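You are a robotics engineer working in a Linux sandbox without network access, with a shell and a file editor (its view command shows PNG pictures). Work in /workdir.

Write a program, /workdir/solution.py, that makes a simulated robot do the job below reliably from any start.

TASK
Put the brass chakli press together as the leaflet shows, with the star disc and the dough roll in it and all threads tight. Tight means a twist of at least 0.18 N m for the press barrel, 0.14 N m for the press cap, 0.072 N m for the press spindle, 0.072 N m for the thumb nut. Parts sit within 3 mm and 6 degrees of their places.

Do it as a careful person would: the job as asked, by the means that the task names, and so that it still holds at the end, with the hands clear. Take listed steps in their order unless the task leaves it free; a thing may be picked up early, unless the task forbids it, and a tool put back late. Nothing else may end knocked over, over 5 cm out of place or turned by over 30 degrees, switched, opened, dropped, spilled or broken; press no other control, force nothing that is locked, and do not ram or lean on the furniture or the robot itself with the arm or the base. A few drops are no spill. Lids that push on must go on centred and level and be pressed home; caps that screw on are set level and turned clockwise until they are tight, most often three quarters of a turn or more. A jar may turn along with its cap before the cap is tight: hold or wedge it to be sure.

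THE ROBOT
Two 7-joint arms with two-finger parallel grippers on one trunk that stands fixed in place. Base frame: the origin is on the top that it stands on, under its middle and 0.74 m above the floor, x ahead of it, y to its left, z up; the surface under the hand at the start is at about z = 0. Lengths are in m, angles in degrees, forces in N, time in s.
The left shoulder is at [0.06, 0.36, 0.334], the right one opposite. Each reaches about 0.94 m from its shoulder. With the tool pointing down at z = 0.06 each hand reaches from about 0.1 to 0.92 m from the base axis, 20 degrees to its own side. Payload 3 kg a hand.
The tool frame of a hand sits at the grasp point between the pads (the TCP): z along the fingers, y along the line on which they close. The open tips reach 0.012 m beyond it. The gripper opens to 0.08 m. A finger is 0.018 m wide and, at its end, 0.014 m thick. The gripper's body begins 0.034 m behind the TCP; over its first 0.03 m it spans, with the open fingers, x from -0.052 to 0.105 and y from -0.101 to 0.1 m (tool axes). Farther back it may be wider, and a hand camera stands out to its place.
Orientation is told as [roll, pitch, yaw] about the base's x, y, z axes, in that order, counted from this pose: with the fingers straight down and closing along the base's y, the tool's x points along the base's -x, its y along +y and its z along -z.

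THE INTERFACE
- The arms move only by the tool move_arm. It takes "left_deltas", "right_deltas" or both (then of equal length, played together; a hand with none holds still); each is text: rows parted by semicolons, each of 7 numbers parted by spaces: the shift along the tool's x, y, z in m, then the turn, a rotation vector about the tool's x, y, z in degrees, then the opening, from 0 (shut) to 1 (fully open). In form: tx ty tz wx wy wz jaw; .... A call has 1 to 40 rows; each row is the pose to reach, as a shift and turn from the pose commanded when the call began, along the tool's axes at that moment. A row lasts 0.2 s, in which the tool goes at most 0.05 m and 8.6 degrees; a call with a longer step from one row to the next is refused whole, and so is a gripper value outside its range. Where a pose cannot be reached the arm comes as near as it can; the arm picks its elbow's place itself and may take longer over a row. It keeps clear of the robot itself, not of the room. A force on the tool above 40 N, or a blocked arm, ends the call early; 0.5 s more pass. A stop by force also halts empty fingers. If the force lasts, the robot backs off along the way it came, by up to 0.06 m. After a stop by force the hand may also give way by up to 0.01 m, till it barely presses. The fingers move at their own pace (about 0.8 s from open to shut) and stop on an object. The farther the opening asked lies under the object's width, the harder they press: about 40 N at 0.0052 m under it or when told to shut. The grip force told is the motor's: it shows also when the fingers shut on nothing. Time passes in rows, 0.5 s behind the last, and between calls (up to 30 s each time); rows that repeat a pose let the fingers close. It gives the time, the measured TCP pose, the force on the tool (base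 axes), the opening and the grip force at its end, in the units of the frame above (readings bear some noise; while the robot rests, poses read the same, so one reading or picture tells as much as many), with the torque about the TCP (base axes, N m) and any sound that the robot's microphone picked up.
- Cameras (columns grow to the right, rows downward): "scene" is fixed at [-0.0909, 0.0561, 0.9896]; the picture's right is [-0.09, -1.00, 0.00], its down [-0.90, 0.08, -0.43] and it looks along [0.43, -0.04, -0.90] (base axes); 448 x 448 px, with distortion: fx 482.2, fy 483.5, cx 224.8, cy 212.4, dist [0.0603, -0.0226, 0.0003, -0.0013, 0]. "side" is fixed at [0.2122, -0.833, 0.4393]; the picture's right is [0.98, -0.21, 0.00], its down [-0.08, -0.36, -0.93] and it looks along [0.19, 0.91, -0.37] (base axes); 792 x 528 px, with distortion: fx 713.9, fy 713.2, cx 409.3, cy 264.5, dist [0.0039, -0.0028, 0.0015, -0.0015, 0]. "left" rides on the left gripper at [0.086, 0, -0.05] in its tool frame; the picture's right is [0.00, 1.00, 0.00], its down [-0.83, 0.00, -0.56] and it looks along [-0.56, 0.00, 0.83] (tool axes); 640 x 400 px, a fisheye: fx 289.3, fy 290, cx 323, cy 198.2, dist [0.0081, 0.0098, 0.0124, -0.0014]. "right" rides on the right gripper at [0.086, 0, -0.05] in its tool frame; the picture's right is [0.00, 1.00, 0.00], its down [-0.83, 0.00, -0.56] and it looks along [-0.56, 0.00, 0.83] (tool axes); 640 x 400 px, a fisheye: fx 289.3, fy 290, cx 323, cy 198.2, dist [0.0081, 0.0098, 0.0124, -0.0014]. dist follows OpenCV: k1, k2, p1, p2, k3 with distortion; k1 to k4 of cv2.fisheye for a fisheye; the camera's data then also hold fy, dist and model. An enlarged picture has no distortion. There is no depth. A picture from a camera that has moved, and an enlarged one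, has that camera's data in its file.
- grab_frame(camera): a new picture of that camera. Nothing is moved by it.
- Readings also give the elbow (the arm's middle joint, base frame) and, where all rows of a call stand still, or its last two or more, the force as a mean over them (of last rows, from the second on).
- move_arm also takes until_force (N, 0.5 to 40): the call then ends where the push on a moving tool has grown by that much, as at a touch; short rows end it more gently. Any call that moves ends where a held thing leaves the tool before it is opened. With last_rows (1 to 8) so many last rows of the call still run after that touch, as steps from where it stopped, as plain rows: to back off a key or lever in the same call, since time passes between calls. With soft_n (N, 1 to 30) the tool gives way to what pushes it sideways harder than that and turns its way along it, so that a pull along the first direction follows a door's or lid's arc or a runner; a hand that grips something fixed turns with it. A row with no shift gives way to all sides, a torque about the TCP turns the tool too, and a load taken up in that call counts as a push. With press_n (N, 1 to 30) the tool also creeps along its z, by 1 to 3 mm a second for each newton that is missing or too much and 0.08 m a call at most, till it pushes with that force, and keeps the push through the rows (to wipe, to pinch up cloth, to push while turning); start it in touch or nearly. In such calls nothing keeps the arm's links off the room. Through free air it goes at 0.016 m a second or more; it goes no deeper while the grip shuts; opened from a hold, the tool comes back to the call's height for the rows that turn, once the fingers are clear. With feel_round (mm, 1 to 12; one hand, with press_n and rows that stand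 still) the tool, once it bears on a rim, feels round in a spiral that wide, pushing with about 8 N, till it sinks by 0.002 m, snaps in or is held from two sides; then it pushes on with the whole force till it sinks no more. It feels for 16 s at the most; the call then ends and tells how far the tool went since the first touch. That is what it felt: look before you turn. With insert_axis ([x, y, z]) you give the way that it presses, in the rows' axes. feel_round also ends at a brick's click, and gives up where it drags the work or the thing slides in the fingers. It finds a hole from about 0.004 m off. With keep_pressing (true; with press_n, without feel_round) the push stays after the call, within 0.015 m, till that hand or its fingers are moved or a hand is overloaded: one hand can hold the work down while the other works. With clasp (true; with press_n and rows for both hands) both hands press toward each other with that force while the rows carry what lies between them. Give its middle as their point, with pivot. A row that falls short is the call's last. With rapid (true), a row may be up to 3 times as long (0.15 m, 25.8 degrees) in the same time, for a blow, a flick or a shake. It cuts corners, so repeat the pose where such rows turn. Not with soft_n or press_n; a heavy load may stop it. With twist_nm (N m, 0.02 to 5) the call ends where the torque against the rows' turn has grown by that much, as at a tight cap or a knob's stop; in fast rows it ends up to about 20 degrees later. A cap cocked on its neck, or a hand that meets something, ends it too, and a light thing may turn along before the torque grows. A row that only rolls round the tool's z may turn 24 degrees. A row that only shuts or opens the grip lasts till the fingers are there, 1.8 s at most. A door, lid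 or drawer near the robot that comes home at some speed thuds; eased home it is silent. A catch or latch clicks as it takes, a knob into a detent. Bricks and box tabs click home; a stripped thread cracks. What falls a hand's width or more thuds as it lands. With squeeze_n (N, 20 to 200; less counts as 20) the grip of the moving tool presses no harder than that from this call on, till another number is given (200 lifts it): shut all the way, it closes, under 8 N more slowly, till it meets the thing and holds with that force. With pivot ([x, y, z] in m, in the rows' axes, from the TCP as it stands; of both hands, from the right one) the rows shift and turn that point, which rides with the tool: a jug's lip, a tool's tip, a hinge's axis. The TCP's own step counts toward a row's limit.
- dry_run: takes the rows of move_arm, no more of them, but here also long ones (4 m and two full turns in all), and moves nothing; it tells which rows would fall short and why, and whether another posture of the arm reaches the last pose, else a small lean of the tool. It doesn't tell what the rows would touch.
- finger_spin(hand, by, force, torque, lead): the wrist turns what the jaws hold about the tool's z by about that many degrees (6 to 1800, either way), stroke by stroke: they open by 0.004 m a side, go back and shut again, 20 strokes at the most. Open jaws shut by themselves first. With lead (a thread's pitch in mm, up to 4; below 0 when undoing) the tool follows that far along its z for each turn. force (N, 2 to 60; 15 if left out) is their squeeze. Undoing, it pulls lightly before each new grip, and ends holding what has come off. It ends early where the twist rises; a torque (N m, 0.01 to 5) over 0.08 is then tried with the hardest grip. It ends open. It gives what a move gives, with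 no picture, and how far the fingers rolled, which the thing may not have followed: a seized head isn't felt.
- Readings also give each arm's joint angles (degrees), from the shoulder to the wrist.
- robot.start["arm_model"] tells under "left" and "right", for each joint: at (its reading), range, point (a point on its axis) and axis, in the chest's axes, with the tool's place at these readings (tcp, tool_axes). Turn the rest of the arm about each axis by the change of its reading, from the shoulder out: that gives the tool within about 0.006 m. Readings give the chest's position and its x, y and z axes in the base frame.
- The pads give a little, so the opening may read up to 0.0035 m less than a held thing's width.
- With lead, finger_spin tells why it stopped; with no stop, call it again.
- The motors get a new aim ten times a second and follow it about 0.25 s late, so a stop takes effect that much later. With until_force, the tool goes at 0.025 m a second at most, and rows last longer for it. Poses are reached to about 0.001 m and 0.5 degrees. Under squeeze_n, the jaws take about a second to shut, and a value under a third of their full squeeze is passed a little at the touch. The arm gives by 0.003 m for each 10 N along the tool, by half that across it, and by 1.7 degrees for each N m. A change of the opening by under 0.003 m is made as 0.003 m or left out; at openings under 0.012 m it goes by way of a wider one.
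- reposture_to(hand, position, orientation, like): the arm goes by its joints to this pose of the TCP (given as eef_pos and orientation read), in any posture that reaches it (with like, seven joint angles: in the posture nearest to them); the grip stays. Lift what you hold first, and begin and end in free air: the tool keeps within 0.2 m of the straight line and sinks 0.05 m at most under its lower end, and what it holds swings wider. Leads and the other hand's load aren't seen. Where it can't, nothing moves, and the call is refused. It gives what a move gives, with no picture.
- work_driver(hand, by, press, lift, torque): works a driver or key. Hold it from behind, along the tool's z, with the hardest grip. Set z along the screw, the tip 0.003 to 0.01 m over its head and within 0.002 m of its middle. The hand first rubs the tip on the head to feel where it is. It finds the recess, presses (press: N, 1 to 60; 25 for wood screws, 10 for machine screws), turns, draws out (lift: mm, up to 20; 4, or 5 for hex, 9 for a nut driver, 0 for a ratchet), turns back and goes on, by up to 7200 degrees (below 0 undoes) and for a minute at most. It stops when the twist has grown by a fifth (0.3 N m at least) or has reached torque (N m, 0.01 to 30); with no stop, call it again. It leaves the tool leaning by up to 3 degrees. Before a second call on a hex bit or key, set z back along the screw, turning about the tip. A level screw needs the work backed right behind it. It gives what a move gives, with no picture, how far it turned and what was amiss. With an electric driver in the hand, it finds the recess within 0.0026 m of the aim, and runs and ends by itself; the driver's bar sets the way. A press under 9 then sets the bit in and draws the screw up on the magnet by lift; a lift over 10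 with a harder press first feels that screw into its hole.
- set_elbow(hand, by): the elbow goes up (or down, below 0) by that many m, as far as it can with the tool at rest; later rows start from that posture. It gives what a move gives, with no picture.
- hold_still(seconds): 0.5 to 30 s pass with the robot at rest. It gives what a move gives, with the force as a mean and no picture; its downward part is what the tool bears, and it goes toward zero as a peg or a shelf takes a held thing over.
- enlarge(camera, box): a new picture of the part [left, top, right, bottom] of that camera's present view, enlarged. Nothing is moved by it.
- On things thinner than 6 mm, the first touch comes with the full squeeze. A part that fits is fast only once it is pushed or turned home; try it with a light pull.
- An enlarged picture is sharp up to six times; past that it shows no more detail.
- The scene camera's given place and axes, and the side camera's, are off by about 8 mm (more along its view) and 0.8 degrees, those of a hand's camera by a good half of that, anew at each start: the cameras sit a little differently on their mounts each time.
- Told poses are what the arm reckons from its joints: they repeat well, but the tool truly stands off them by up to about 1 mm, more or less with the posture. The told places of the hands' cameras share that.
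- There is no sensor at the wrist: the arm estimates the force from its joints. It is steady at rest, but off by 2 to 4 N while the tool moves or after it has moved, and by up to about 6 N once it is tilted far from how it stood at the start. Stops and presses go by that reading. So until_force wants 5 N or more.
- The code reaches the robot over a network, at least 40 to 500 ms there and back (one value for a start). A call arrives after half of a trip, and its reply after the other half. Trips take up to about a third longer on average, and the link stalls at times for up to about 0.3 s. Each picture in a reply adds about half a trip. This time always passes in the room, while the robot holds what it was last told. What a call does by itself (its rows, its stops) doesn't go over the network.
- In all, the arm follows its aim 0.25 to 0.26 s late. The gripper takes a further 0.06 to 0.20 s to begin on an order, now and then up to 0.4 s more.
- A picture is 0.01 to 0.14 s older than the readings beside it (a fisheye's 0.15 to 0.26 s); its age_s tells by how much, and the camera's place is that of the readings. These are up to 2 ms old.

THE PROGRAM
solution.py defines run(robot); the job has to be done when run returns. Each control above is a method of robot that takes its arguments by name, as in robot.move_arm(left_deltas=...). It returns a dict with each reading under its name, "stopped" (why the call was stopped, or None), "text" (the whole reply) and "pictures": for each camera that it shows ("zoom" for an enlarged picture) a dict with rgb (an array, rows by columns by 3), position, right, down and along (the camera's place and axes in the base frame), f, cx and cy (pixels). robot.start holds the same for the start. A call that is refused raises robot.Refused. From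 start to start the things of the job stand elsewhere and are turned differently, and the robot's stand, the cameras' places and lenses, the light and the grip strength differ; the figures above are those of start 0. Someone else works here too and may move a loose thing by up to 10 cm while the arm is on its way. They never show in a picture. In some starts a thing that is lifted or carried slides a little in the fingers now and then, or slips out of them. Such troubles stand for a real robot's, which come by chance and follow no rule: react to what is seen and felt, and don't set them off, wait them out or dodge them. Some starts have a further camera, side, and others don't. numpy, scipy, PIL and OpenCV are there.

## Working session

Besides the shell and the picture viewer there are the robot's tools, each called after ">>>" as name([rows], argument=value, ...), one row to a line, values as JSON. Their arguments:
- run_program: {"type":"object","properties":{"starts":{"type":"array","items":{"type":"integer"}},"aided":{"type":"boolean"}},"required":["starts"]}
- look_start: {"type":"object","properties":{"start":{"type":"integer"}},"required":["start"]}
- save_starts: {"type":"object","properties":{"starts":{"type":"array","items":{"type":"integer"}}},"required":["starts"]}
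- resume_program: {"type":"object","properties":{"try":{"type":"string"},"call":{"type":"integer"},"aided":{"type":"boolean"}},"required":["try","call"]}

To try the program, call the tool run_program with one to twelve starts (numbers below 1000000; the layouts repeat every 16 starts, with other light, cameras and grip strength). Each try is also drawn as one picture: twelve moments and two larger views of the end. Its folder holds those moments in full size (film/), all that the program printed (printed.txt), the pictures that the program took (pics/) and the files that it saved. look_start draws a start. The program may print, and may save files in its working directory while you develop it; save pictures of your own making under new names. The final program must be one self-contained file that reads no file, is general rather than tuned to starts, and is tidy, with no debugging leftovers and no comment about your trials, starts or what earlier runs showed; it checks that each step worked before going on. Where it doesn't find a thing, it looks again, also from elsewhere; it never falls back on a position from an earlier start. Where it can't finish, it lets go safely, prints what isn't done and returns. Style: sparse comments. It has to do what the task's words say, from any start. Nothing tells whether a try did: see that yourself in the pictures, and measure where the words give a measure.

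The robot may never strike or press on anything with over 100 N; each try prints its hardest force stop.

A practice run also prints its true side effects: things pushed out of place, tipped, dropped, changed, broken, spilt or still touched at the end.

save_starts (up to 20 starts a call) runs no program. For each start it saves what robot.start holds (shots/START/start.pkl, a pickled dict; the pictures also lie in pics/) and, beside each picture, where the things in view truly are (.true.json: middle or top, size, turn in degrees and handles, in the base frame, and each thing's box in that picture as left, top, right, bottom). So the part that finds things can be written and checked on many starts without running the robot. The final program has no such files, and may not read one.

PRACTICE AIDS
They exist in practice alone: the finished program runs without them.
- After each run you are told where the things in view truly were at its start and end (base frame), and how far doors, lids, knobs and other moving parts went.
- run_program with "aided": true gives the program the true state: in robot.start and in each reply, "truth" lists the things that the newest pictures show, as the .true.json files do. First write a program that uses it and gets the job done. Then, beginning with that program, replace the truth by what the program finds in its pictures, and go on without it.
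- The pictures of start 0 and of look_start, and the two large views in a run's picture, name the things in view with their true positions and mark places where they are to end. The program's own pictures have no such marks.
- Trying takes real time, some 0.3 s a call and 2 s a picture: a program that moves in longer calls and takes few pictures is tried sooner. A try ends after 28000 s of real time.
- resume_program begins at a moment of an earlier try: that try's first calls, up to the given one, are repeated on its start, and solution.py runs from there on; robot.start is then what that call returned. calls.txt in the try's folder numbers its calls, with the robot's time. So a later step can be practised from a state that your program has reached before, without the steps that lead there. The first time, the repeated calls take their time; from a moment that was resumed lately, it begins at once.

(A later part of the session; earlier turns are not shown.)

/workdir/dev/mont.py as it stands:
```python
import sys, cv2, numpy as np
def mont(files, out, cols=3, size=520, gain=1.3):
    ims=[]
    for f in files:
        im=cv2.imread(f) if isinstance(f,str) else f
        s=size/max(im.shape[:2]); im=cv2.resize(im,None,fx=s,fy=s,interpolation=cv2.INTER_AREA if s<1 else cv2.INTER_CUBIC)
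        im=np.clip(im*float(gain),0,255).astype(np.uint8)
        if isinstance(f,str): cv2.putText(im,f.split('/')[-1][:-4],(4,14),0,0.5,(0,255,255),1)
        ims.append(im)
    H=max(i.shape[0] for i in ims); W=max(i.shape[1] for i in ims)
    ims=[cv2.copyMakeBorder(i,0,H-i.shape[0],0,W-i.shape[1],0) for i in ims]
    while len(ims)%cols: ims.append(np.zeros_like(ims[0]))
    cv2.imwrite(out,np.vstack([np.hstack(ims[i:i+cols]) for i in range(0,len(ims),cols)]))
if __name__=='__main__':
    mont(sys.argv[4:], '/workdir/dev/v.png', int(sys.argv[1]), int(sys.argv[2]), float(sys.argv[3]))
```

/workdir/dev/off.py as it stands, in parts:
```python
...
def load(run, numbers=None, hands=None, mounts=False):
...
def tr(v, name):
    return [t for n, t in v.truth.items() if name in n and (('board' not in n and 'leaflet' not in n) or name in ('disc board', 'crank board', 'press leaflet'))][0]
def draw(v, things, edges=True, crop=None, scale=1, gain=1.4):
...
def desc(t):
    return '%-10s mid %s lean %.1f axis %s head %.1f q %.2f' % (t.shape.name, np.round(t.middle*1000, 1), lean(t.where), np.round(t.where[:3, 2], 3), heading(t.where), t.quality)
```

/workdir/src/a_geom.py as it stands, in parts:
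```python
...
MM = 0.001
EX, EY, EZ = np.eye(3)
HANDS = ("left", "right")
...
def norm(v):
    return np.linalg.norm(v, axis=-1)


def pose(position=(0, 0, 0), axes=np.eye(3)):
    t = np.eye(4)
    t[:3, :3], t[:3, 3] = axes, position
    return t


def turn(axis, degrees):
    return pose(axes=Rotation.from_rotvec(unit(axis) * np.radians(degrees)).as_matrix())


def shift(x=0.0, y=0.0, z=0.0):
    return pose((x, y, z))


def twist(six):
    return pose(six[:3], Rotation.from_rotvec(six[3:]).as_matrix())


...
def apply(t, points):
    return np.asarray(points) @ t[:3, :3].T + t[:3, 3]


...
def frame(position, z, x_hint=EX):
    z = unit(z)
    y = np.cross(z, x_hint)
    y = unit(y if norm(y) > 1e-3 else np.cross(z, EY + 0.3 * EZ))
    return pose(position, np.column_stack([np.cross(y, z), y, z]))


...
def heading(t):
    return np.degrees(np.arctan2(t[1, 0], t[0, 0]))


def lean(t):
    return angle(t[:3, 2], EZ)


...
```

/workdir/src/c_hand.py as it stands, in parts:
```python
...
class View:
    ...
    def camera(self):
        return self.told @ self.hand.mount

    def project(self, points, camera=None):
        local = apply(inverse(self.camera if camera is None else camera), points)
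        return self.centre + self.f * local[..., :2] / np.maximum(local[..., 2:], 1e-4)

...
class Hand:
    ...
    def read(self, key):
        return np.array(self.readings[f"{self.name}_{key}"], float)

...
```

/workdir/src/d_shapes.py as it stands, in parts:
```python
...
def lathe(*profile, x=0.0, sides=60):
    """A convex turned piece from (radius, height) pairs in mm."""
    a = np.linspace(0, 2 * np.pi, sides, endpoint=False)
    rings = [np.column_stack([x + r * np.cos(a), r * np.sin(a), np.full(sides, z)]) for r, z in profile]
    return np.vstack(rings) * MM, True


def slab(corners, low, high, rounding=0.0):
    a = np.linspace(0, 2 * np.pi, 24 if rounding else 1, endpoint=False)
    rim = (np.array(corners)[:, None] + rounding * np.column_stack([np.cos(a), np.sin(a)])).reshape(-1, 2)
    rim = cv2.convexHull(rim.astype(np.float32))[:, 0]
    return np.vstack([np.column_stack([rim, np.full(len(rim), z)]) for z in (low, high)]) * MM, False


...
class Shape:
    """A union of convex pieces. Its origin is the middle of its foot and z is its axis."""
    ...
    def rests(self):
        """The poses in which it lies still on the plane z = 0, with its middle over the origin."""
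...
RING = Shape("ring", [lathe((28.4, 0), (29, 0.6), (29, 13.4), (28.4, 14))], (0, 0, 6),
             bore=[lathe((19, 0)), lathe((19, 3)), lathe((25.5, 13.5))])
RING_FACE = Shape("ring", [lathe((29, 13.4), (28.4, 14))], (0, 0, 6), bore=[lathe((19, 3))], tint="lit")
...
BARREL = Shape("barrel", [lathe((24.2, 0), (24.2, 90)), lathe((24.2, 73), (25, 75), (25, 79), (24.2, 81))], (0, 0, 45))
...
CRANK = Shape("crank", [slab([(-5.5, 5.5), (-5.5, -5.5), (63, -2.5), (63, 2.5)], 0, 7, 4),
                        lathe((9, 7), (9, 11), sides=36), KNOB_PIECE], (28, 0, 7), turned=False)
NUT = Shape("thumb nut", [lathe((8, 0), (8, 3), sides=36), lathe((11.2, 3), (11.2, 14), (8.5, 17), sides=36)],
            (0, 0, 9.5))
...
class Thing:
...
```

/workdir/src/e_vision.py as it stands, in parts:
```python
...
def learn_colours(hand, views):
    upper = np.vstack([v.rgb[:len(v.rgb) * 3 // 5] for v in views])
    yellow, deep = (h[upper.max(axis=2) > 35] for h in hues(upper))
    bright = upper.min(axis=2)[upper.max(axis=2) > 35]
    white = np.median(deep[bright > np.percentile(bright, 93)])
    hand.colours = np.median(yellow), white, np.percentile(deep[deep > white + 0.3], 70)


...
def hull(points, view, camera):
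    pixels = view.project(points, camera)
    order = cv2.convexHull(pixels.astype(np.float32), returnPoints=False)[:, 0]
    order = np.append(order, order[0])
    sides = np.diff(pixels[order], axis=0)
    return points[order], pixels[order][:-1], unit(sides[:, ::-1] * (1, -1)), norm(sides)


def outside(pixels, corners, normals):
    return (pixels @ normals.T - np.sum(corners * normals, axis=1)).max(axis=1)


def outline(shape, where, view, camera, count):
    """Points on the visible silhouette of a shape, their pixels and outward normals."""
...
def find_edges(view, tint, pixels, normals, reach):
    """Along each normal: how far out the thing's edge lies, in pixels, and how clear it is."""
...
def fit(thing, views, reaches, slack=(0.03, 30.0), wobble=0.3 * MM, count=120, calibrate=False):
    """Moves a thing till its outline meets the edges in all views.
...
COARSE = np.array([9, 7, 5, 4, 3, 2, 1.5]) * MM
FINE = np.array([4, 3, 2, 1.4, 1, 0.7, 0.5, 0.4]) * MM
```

View /workdir/dev/v1.png

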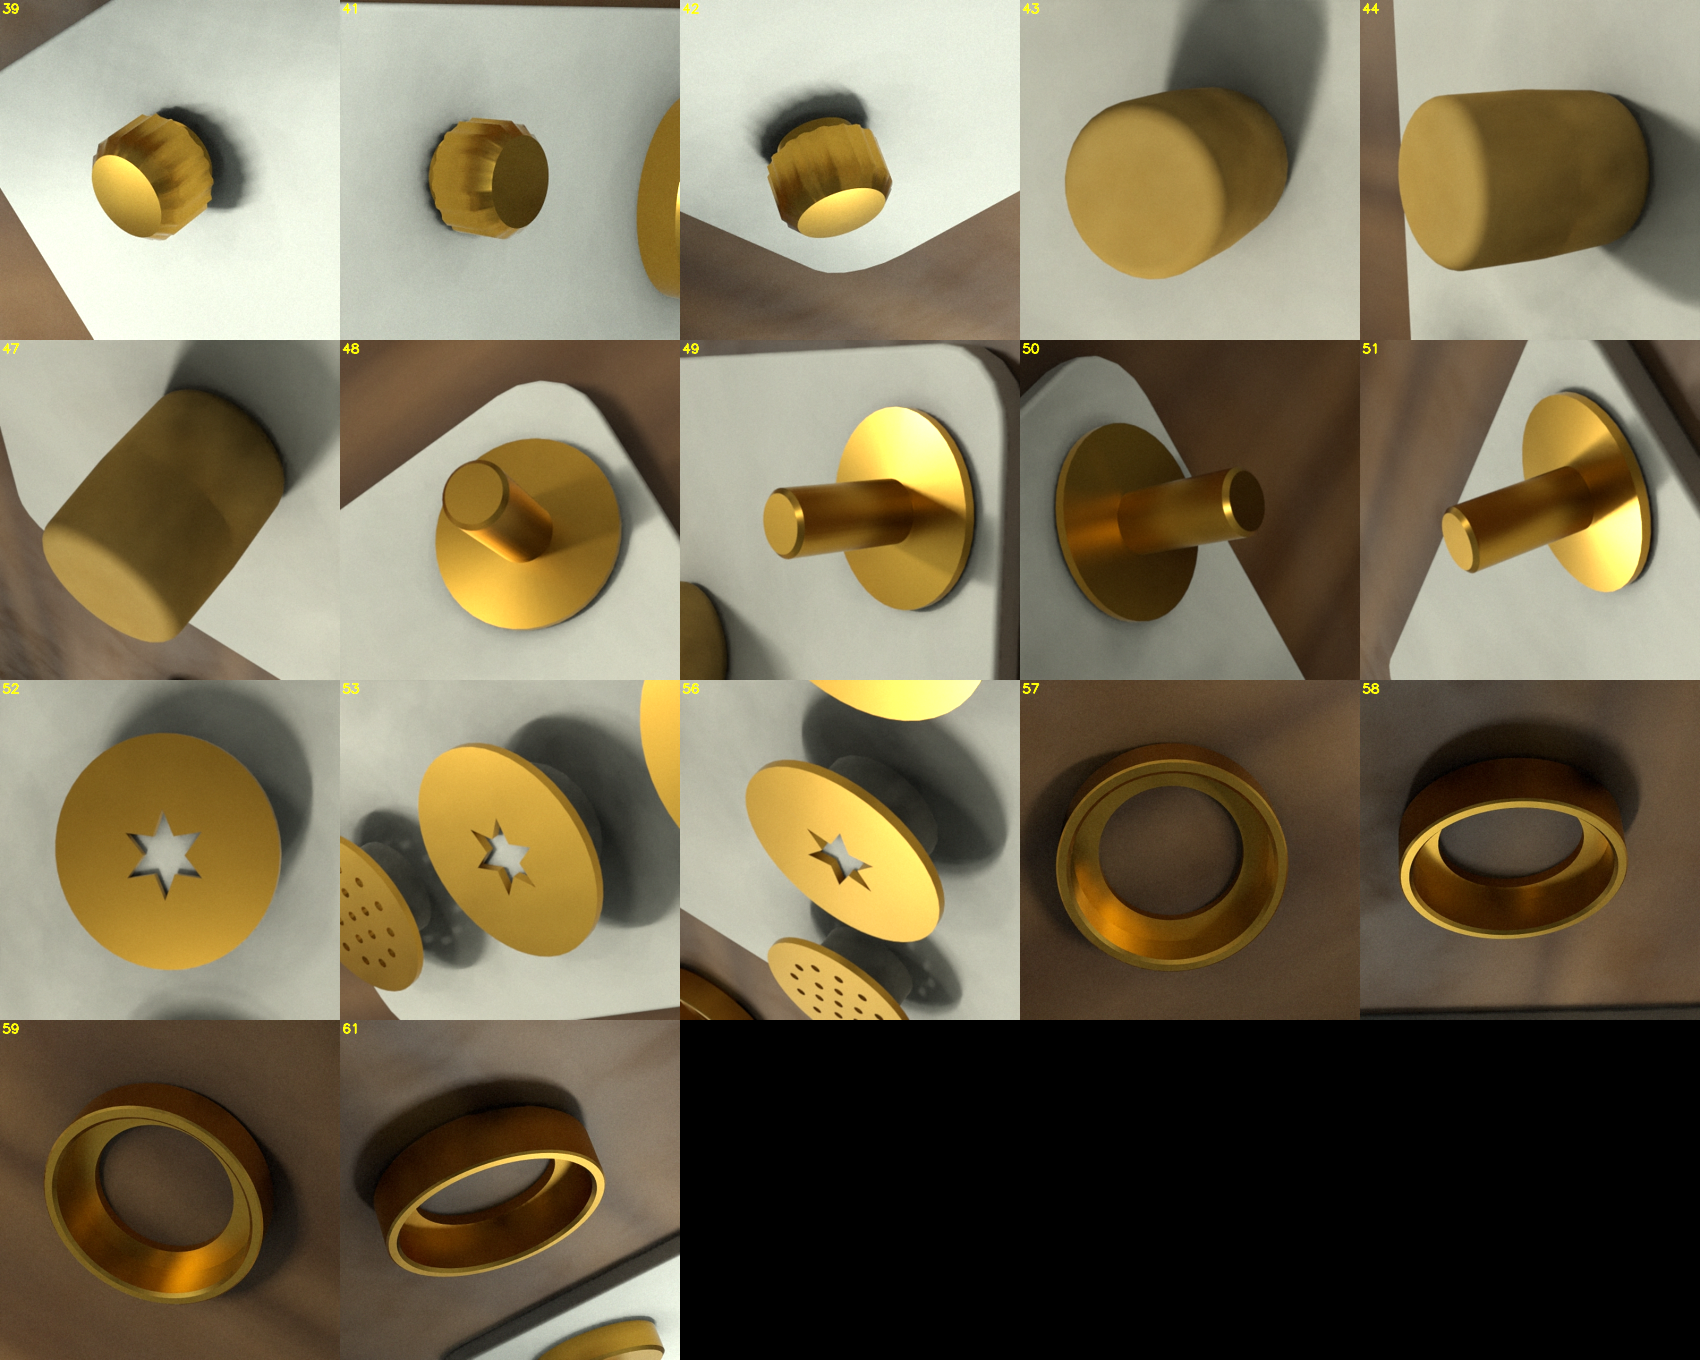

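View /workdir/dev/v.png

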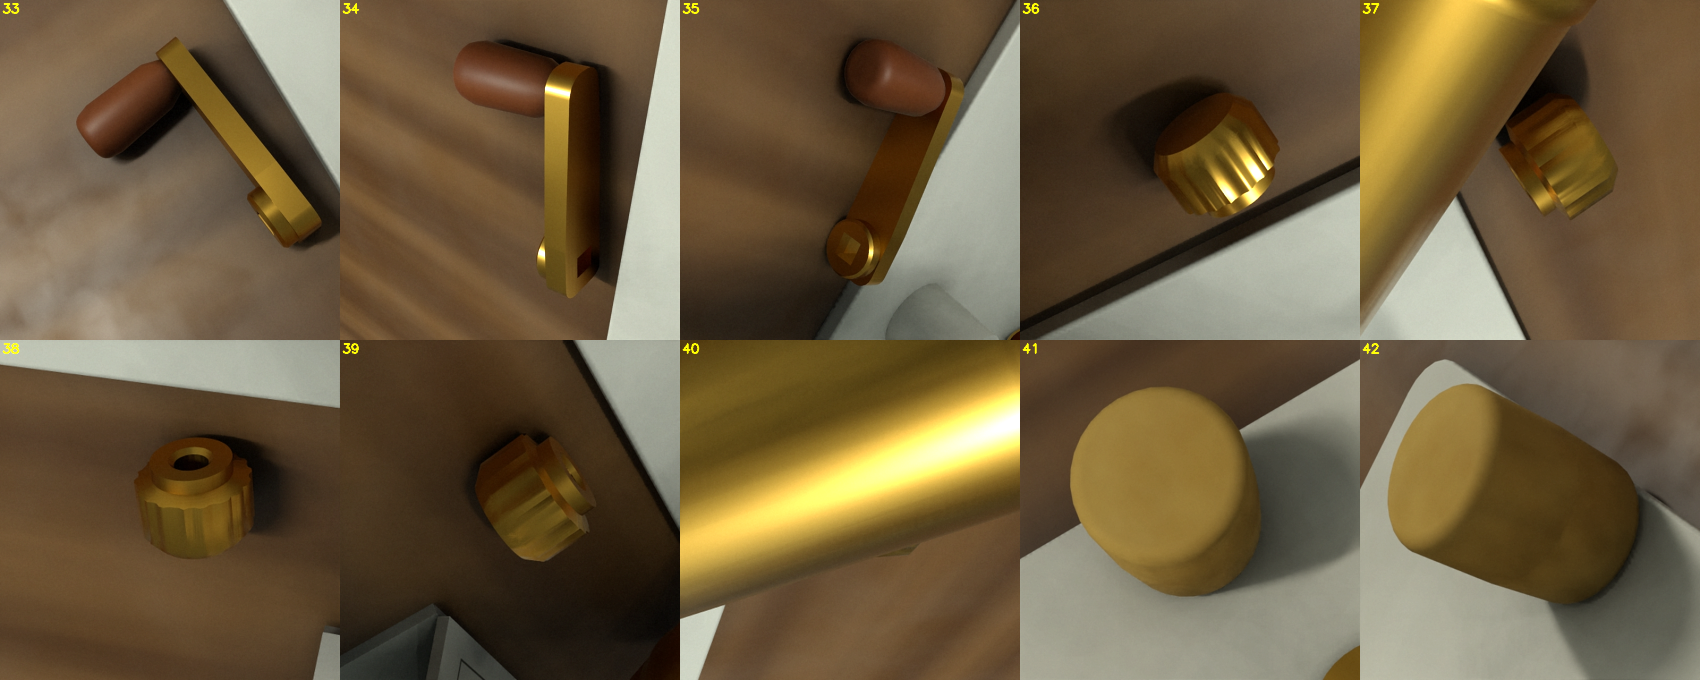

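```bash
cd /workdir && cat > dev/dims.py <<'EOF'
exec(open('/workdir/dev/off.py').read())
from scipy.optimize import least_squares
def calib(run):
    V,H=load(run)
    for k,h in enumerate(HANDS):
        learn_colours(H[h],V[9*k:9*k+3]); C=V[9*k+3:9*k+9]
        t=Thing(RING,pose(np.array(tr(V[0],'ring')['centre'])*(1,1,0)))
        t=fit(t,C,np.r_[12*MM,COARSE],slack=((0.02,0.02,0.0003),0.05),wobble=0.15*MM,calibrate=True)
        t=fit(Thing(RING_FACE,t.where),C,FINE[2:],slack=((0.02,0.02,0.0003),0.05),wobble=0.15*MM,calibrate=True)
    return [None]+V
def dimfit(make,p0,sig,groups,rounds=6):
    p=np.array(p0,float); wheres=[g[0] for g in groups]
    for it in range(rounds):
        sh=make(*p); data=[]
        for gi,(w,vs) in enumerate(groups):
            wheres[gi]=fit(Thing(sh,wheres[gi]),vs,COARSE if it==0 else FINE[3:],wobble=0.3*MM).where
            for v in vs:
                X,px,n=outline(sh,wheres[gi],v,v.camera,300)
                sc=v.f/norm(apply(wheres[gi],sh.middle)-v.camera[:3,3])
                e,c=find_edges(v,'crank' if sh.name=='crank' else sh.tint,px,n,max(4,(2.0 if it<2 else 1.0)*MM*sc))
                data.append((gi,v,(px+e[:,None]*n)[c>0.3],sc))
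        def res(x):
            s=make(*x[:len(p)]); out=[(x[:len(p)]-p0)/np.array(sig)*0.5]; k=len(p)
            W=[wheres[g]@twist(np.r_[x[k+6*g:k+6*g+3]*MM,x[k+6*g+3:k+6*g+6]*0.02]) for g in range(len(groups))]
            out.append(x[k:k+6*len(groups)]*0.1); k+=6*len(groups)
            for j,(gi,v,px,sc) in enumerate(data):
                d=x[k+2*j:k+2*j+2]; out.append(d*1.0)
                q=px+d*MM*sc
                out.append(np.min([outside(q,*hull(apply(W[gi],pc),v,v.camera)[1:3]) for pc in s.pieces],axis=0)/sc/MM)
            return np.concatenate(out)
        r=least_squares(res,np.r_[p,np.zeros(6*len(groups)+2*len(data))]+1e-2,loss='cauchy',f_scale=0.15,max_nfev=8,diff_step=None,x_scale=1.0,jac=lambda x:np.array([(res(x+0.02*e)-res(x-0.02*e))/0.04 for e in np.eye(len(x))]).T)
        p=r.x[:len(p)]; k=len(p)
        wheres=[wheres[g]@twist(np.r_[r.x[k+6*g:k+6*g+3]*MM,r.x[k+6*g+3:k+6*g+6]*0.02]) for g in range(len(groups))]
    sh=make(*p); print(sh.name,np.round(p,2).tolist(),'median res %.3f'%np.median(np.abs(r.fun)))
    for w in wheres: print('   foot',np.round(w[:3,3]*1000,1),'lean %.1f'%lean(w), 'head %.1f'%heading(w))
    return [draw(v,[Thing(sh,w)],False) for w,(_,vs) in zip(wheres,groups) for v in vs]
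if __name__=='__main__':
    A=calib('006_start12'); B=calib('006_start9')
    def up(V,n,z=0.008):
        c=tr(V[1],n)['centre']; return pose((c[0],c[1],z))
    ims=[]
    which=sys.argv[1:]
    if 'cap' in which:
        mk=lambda R,h,ch,r,H: Shape('cap',[lathe((R,0),(R,h-ch),(R-ch,h)),lathe((r,h),(r,H))],(0,0,11))
        ims+=dimfit(mk,[29,14,1,10.5,27],[1,3,1,2,1],[(up(A,'cap'),A[24:28]),(up(B,'cap'),B[24:28])],4)[:4]
    if 'nut' in which:
        mk=lambda rn,hn,R,h,rt,H: Shape('nut',[lathe((rn,0),(rn,hn),sides=36),lathe((R,hn),(R,h),(rt,H),sides=36)],(0,0,9.5))
        c=np.array(tr(B[1],'nut')['centre']); best=max((fit(Thing(NUT,pose(c*(1,1,0))@turn(EZ,y)@NUT.rests()[1]),B[36:40],COARSE) for y in range(0,360,45)),key=lambda t:t.quality)
        ims+=dimfit(mk,[8,3,11.2,14,8.5,17],[2,2,1,2,2,1],[(up(A,'nut'),A[38:43]),(best.where,B[36:40])],4)[3:7]
    if 'dough' in which:
        mk=lambda r0,r1,h1,r2,h2,r3,r4,H: Shape('dough',[lathe((r0,0),(r1,h1),(r2,h2),(r3,47.5),(r4,H))],(0,0,25),tint='dough')
        ims+=dimfit(mk,[17,19.6,3,20.5,20,20,18,50],[2,2,2,2,10,2,2,1],[(up(A,'dough'),A[43:48]),(up(B,'dough'),B[41:45])],4)[1:5]
    if 'piston' in which:
        mk=lambda R,h,h2,r,H: Shape('piston',[lathe((R,0),(R,h),(r,h2)),lathe((r,h2),(r,H-1),(r-1,H))],(0,0,8.5))
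        ims+=dimfit(mk,[21.5,2.5,4,6,33],[1,2,2,2,1],[(up(A,'piston'),A[48:52]),(up(B,'piston'),B[45:50])],4)[:4]
    if 'spindle' in which:
        def mk(r,z0,z1,R,z2,s,rs,H):
            sh=Shape('spindle',[lathe((r,38),(r,z0),sides=24),lathe((R,z0),(R,z1),sides=36),lathe((s,z1),(s,z2),sides=24),lathe((rs,z2),(rs,H),sides=24)],(0,0,56)); return sh
        ims+=dimfit(mk,[4.5,68,81,9,93,4.2,3,102],[1,5,5,2,5,1,1,0.3],[(up(A,'spindle'),A[28:33]),(up(B,'spindle'),B[28:33])],4)[1:5]
    mont(ims,'dev/v.png',4,420,1.0)
EOF
time python3 dev/dims.py cap nut dough piston spindle
```

```text
cap [29.02, 13.13, 1.69, 11.03, 27.02] median res 0.031
   foot [ 243.6 -128.5    7.4] lean 0.1 head -9.4
   foot [ 231.2 -164.2    7.7] lean 0.1 head 1.5
nut [8.01, 4.25, 11.43, 12.06, 9.15, 17.0] median res 0.075
   foot [ 227.  -228.8    7.1] lean 0.5 head -3.0
   foot [ 426.5 -169.8   11.2] lean 89.9 head 96.8
dough [17.24, 19.55, 2.96, 20.35, 24.61, 19.54, 18.03, 49.55] median res 0.048
   foot [279.2 236.7   7.8] lean 0.1 head -16.5
   foot [211.6 252.9   7.6] lean 0.1 head 3.6
piston [21.57, 2.4, 4.02, 6.9, 32.47] median res 0.047
   foot [229.1 334.2   9. ] lean 0.2 head 4.0
   foot [283.6 275.1   8.9] lean 0.1 head -6.0
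spindle [4.92, 72.69, 84.81, 8.98, 96.23, 4.96, 2.91, 104.03] median res 0.090
   foot [ 359.1 -248.2    4.8] lean 0.2 head -2.0
   foot [ 359.1 -249.2    5. ] lean 0.1 head 18.9
real	0m23.010s
user	0m33.421s
sys	0m0.479s
```

View /workdir/dev/v.png

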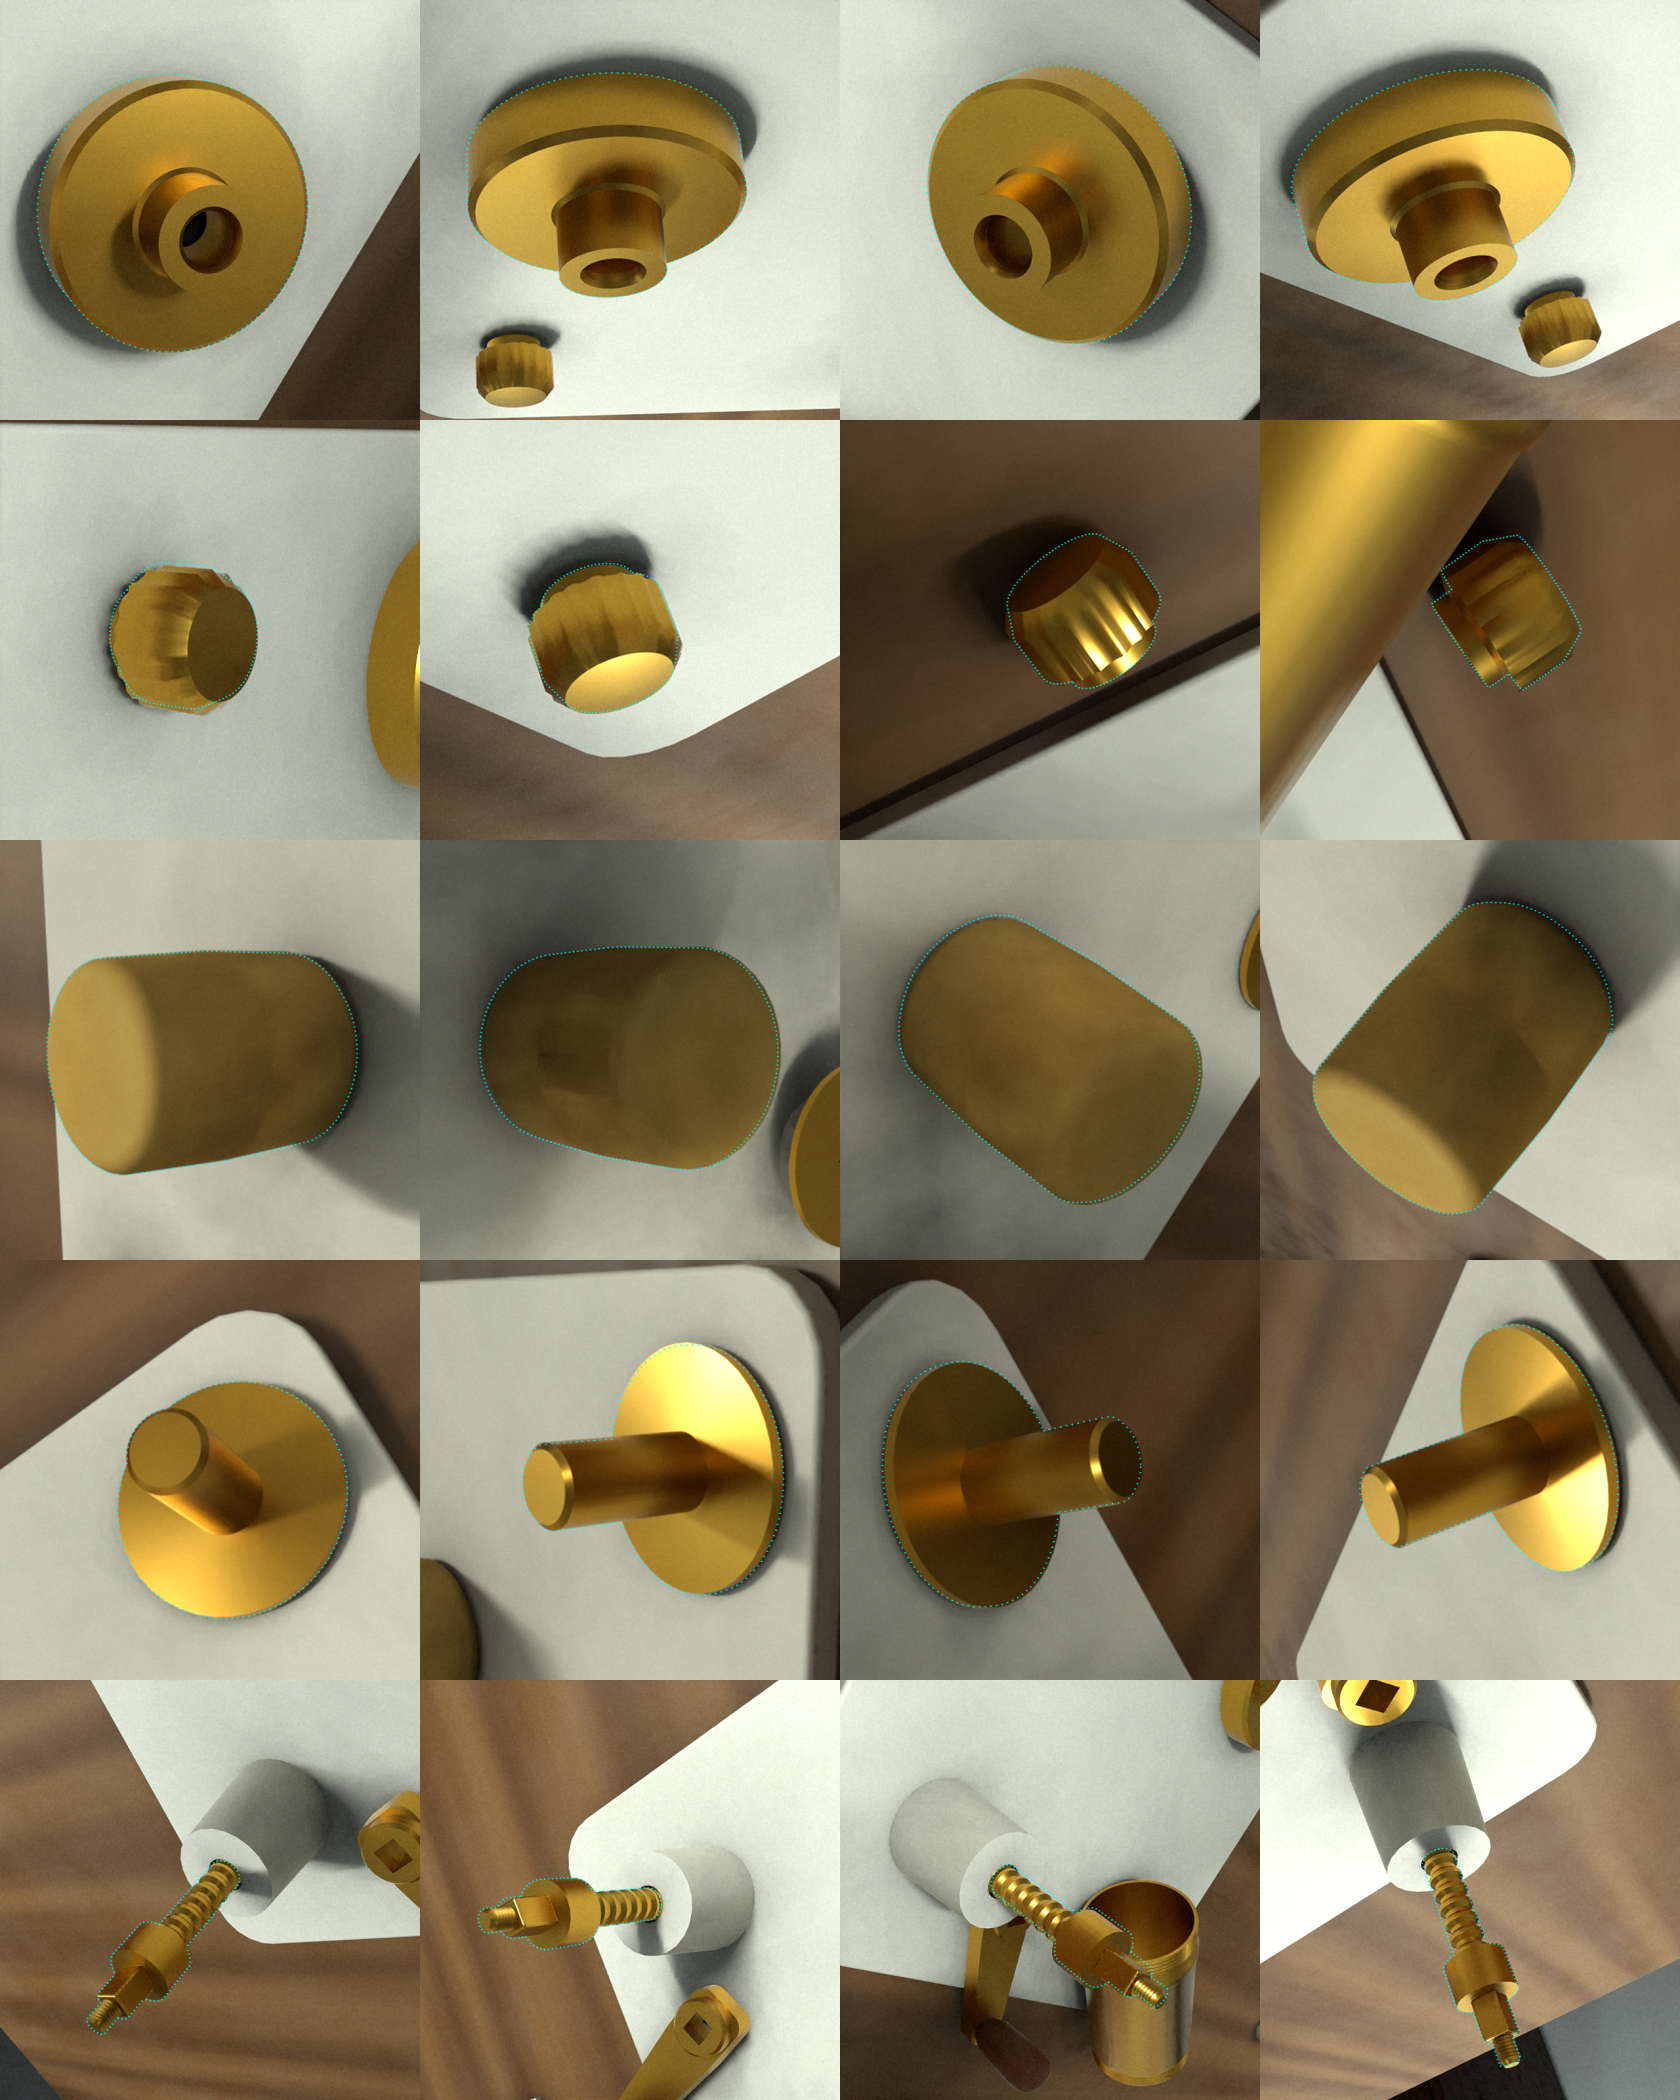

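```bash
cd /workdir && cat > dev/dims2.py <<'EOF'
exec(open('/workdir/dev/dims.py').read().split("if __name__")[0])
A=calib('006_start12'); B=calib('006_start9')
def rect(v,T,x0,x1,y0,y1,s=8,gain=1.4):
    xs=np.arange(x0,x1,1/s); ys=np.arange(y1,y0,-1/s)
    P=np.stack([*np.meshgrid(xs,ys),np.zeros((len(ys),len(xs)))],-1)*MM
    px=v.project(apply(T,P)).astype(np.float32)
    im=cv2.remap(np.clip(v.rgb[:,:,::-1]*gain,0,255).astype(np.uint8),px,None,cv2.INTER_CUBIC)
    for x in range(int(np.ceil(x0/5))*5,int(x1),5):
        for y in range(int(np.ceil(y0/5))*5,int(y1),5):
            cv2.circle(im,(int((x-x0)*s),int((y1-y)*s)),1 if x%10 or y%10 else 2,(255,255,0),-1)
        if x%10==0: cv2.putText(im,str(x),(int((x-x0)*s)-6,12),0,0.4,(0,255,255),1)
    for y in range(int(np.ceil(y0/10))*10,int(y1),10): cv2.putText(im,str(y),(2,int((y1-y)*s)+4),0,0.4,(0,255,255),1)
    return im
if 1:
    ims=[]
    W=[]
    for V,vs in ((A,A[19:24]),(B,B[19:24])):
        c=np.array(tr(V[1],'barrel')['centre'])
        fits=[fit(Thing(BARREL,pose(c)@turn(EZ,y)@turn(EX,90)@shift(z=-0.045)),vs,np.r_[COARSE,FINE[3:]]) for y in range(0,360,30)]
        b=max(fits,key=lambda t:t.quality); print(desc(b),np.round([f.quality for f in fits],2)); W.append((b.where,vs))
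    mk=lambda r0,h0,r,hb0,hb1,rb,r1,r2,h2: Shape('barrel',[lathe((r0,0),(r0,h0)),lathe((r,h0),(r,hb0)),lathe((r,hb0),(rb,(hb0+hb1)/2),(r1,hb1)),lathe((r1,hb1),(r1,h2)),lathe((r2,h2),(r2,90))],(0,0,45))
    dimfit(mk,[24.5,8,24,73,79,25.2,24,24.5,82],[1,2,1,3,3,1,1,1,2],W,4)
    for w,vs in W:
        v=vs[0]; T=frame(w[:3,3],w[:3,2],v.camera[:3,3]-w[:3,3]); T=T@pose(axes=np.column_stack([EZ,EY,-EX]))
        ims.append(rect(v,T,-8,100,-30,30,8))
    c=np.array(tr(A[1],'crank')['centre']); 
    a=max((fit(Thing(CRANK,pose((c[0],c[1],0.008))@turn(EZ,y)@shift(-0.028)),[A[33],A[35],A[37]],COARSE) for y in range(0,360,30)),key=lambda t:t.quality)
    c=np.array(tr(B[1],'crank')['centre']); 
    b=max((fit(Thing(CRANK,pose((c[0],c[1],0.0))@turn(EZ,y)@r),B[33:36],COARSE) for y in range(0,360,30) for r in CRANK.rests()),key=lambda t:t.quality)
    print(desc(a),desc(b))
    def mk(x0,w0,x1,w1,t,rh,hh,xk,k0,k1,hk1,k2,hk2,k3):
        return Shape('crank',[slab([(x0+4,w0-4),(x0+4,4-w0),(x1-4,4-w1),(x1-4,w1-4)],0,t,4),lathe((rh,t),(rh,hh),sides=36),lathe((k0,t),(k1,hk1),(k2,hk2),(k3,43),x=xk,sides=36)],(28,0,7),turned=False)
    im2=dimfit(mk,[-9.5,9.5,67,6.5,7,9,11,60,6,7.5,13,8,39,5],[1,1,0.3,1,1,1,2,2,2,2,3,2,2,2],[(a.where,[A[33],A[35],A[37]]),(b.where,B[33:36])],5)
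    ims.append(rect(A[33],a.where@shift(z=0.0105),-20,88,-30,30,8))
    ims.append(rect(B[33],b.where@pose(axes=np.column_stack([EX,EZ,-EY])),-20,88,-10,50,8))
    mont(ims,'dev/v.png',2,864,1.0); mont(im2,'dev/v1.png',3,500,1.0)
EOF
time python3 dev/dims2.py
```

```text
barrel     mid [ 385.7 -118.9   32.7] lean 89.7 axis [-0.666 -0.746  0.005] head -41.8 q 0.48 [0.04 0.01 0.02 0.05 0.44 0.43 0.05 0.02 0.02 0.05 0.44 0.48]
barrel     mid [399.3 -99.9  33.4] lean 90.1 axis [-0.801 -0.599 -0.002] head -53.2 q 0.45 [0.02 0.02 0.06 0.06 0.42 0.43 0.02 0.01 0.05 0.06 0.45 0.42]
barrel [24.6, 8.42, 25.02, 72.0, 77.57, 25.78, 25.03, 24.66, 82.42] median res 0.067
   foot [415.8 -85.9  32.8] lean 90.1 head -41.8
   foot [435.2 -73.5  32.7] lean 90.1 head -52.9
crank      mid [ 397.6 -195.2   13.7] lean 1.2 axis [-0.011  0.017  1.   ] head 23.4 q 0.44 crank      mid [ 306.4 -321.5    8.1] lean 83.0 axis [ 0.108 -0.987  0.121] head -173.4 q 0.55
crank [-9.32, 11.1, 66.42, 7.74, 8.07, 9.32, 12.81, 59.46, 5.73, 8.13, 13.12, 8.92, 38.93, 6.3] median res 0.112
   foot [ 372.  -207.     7.2] lean 0.5 head 23.5
   foot [ 333.1 -311.1   10.6] lean 87.9 head -173.2
real	0m30.131s
user	0m30.002s
sys	0m0.460s
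```

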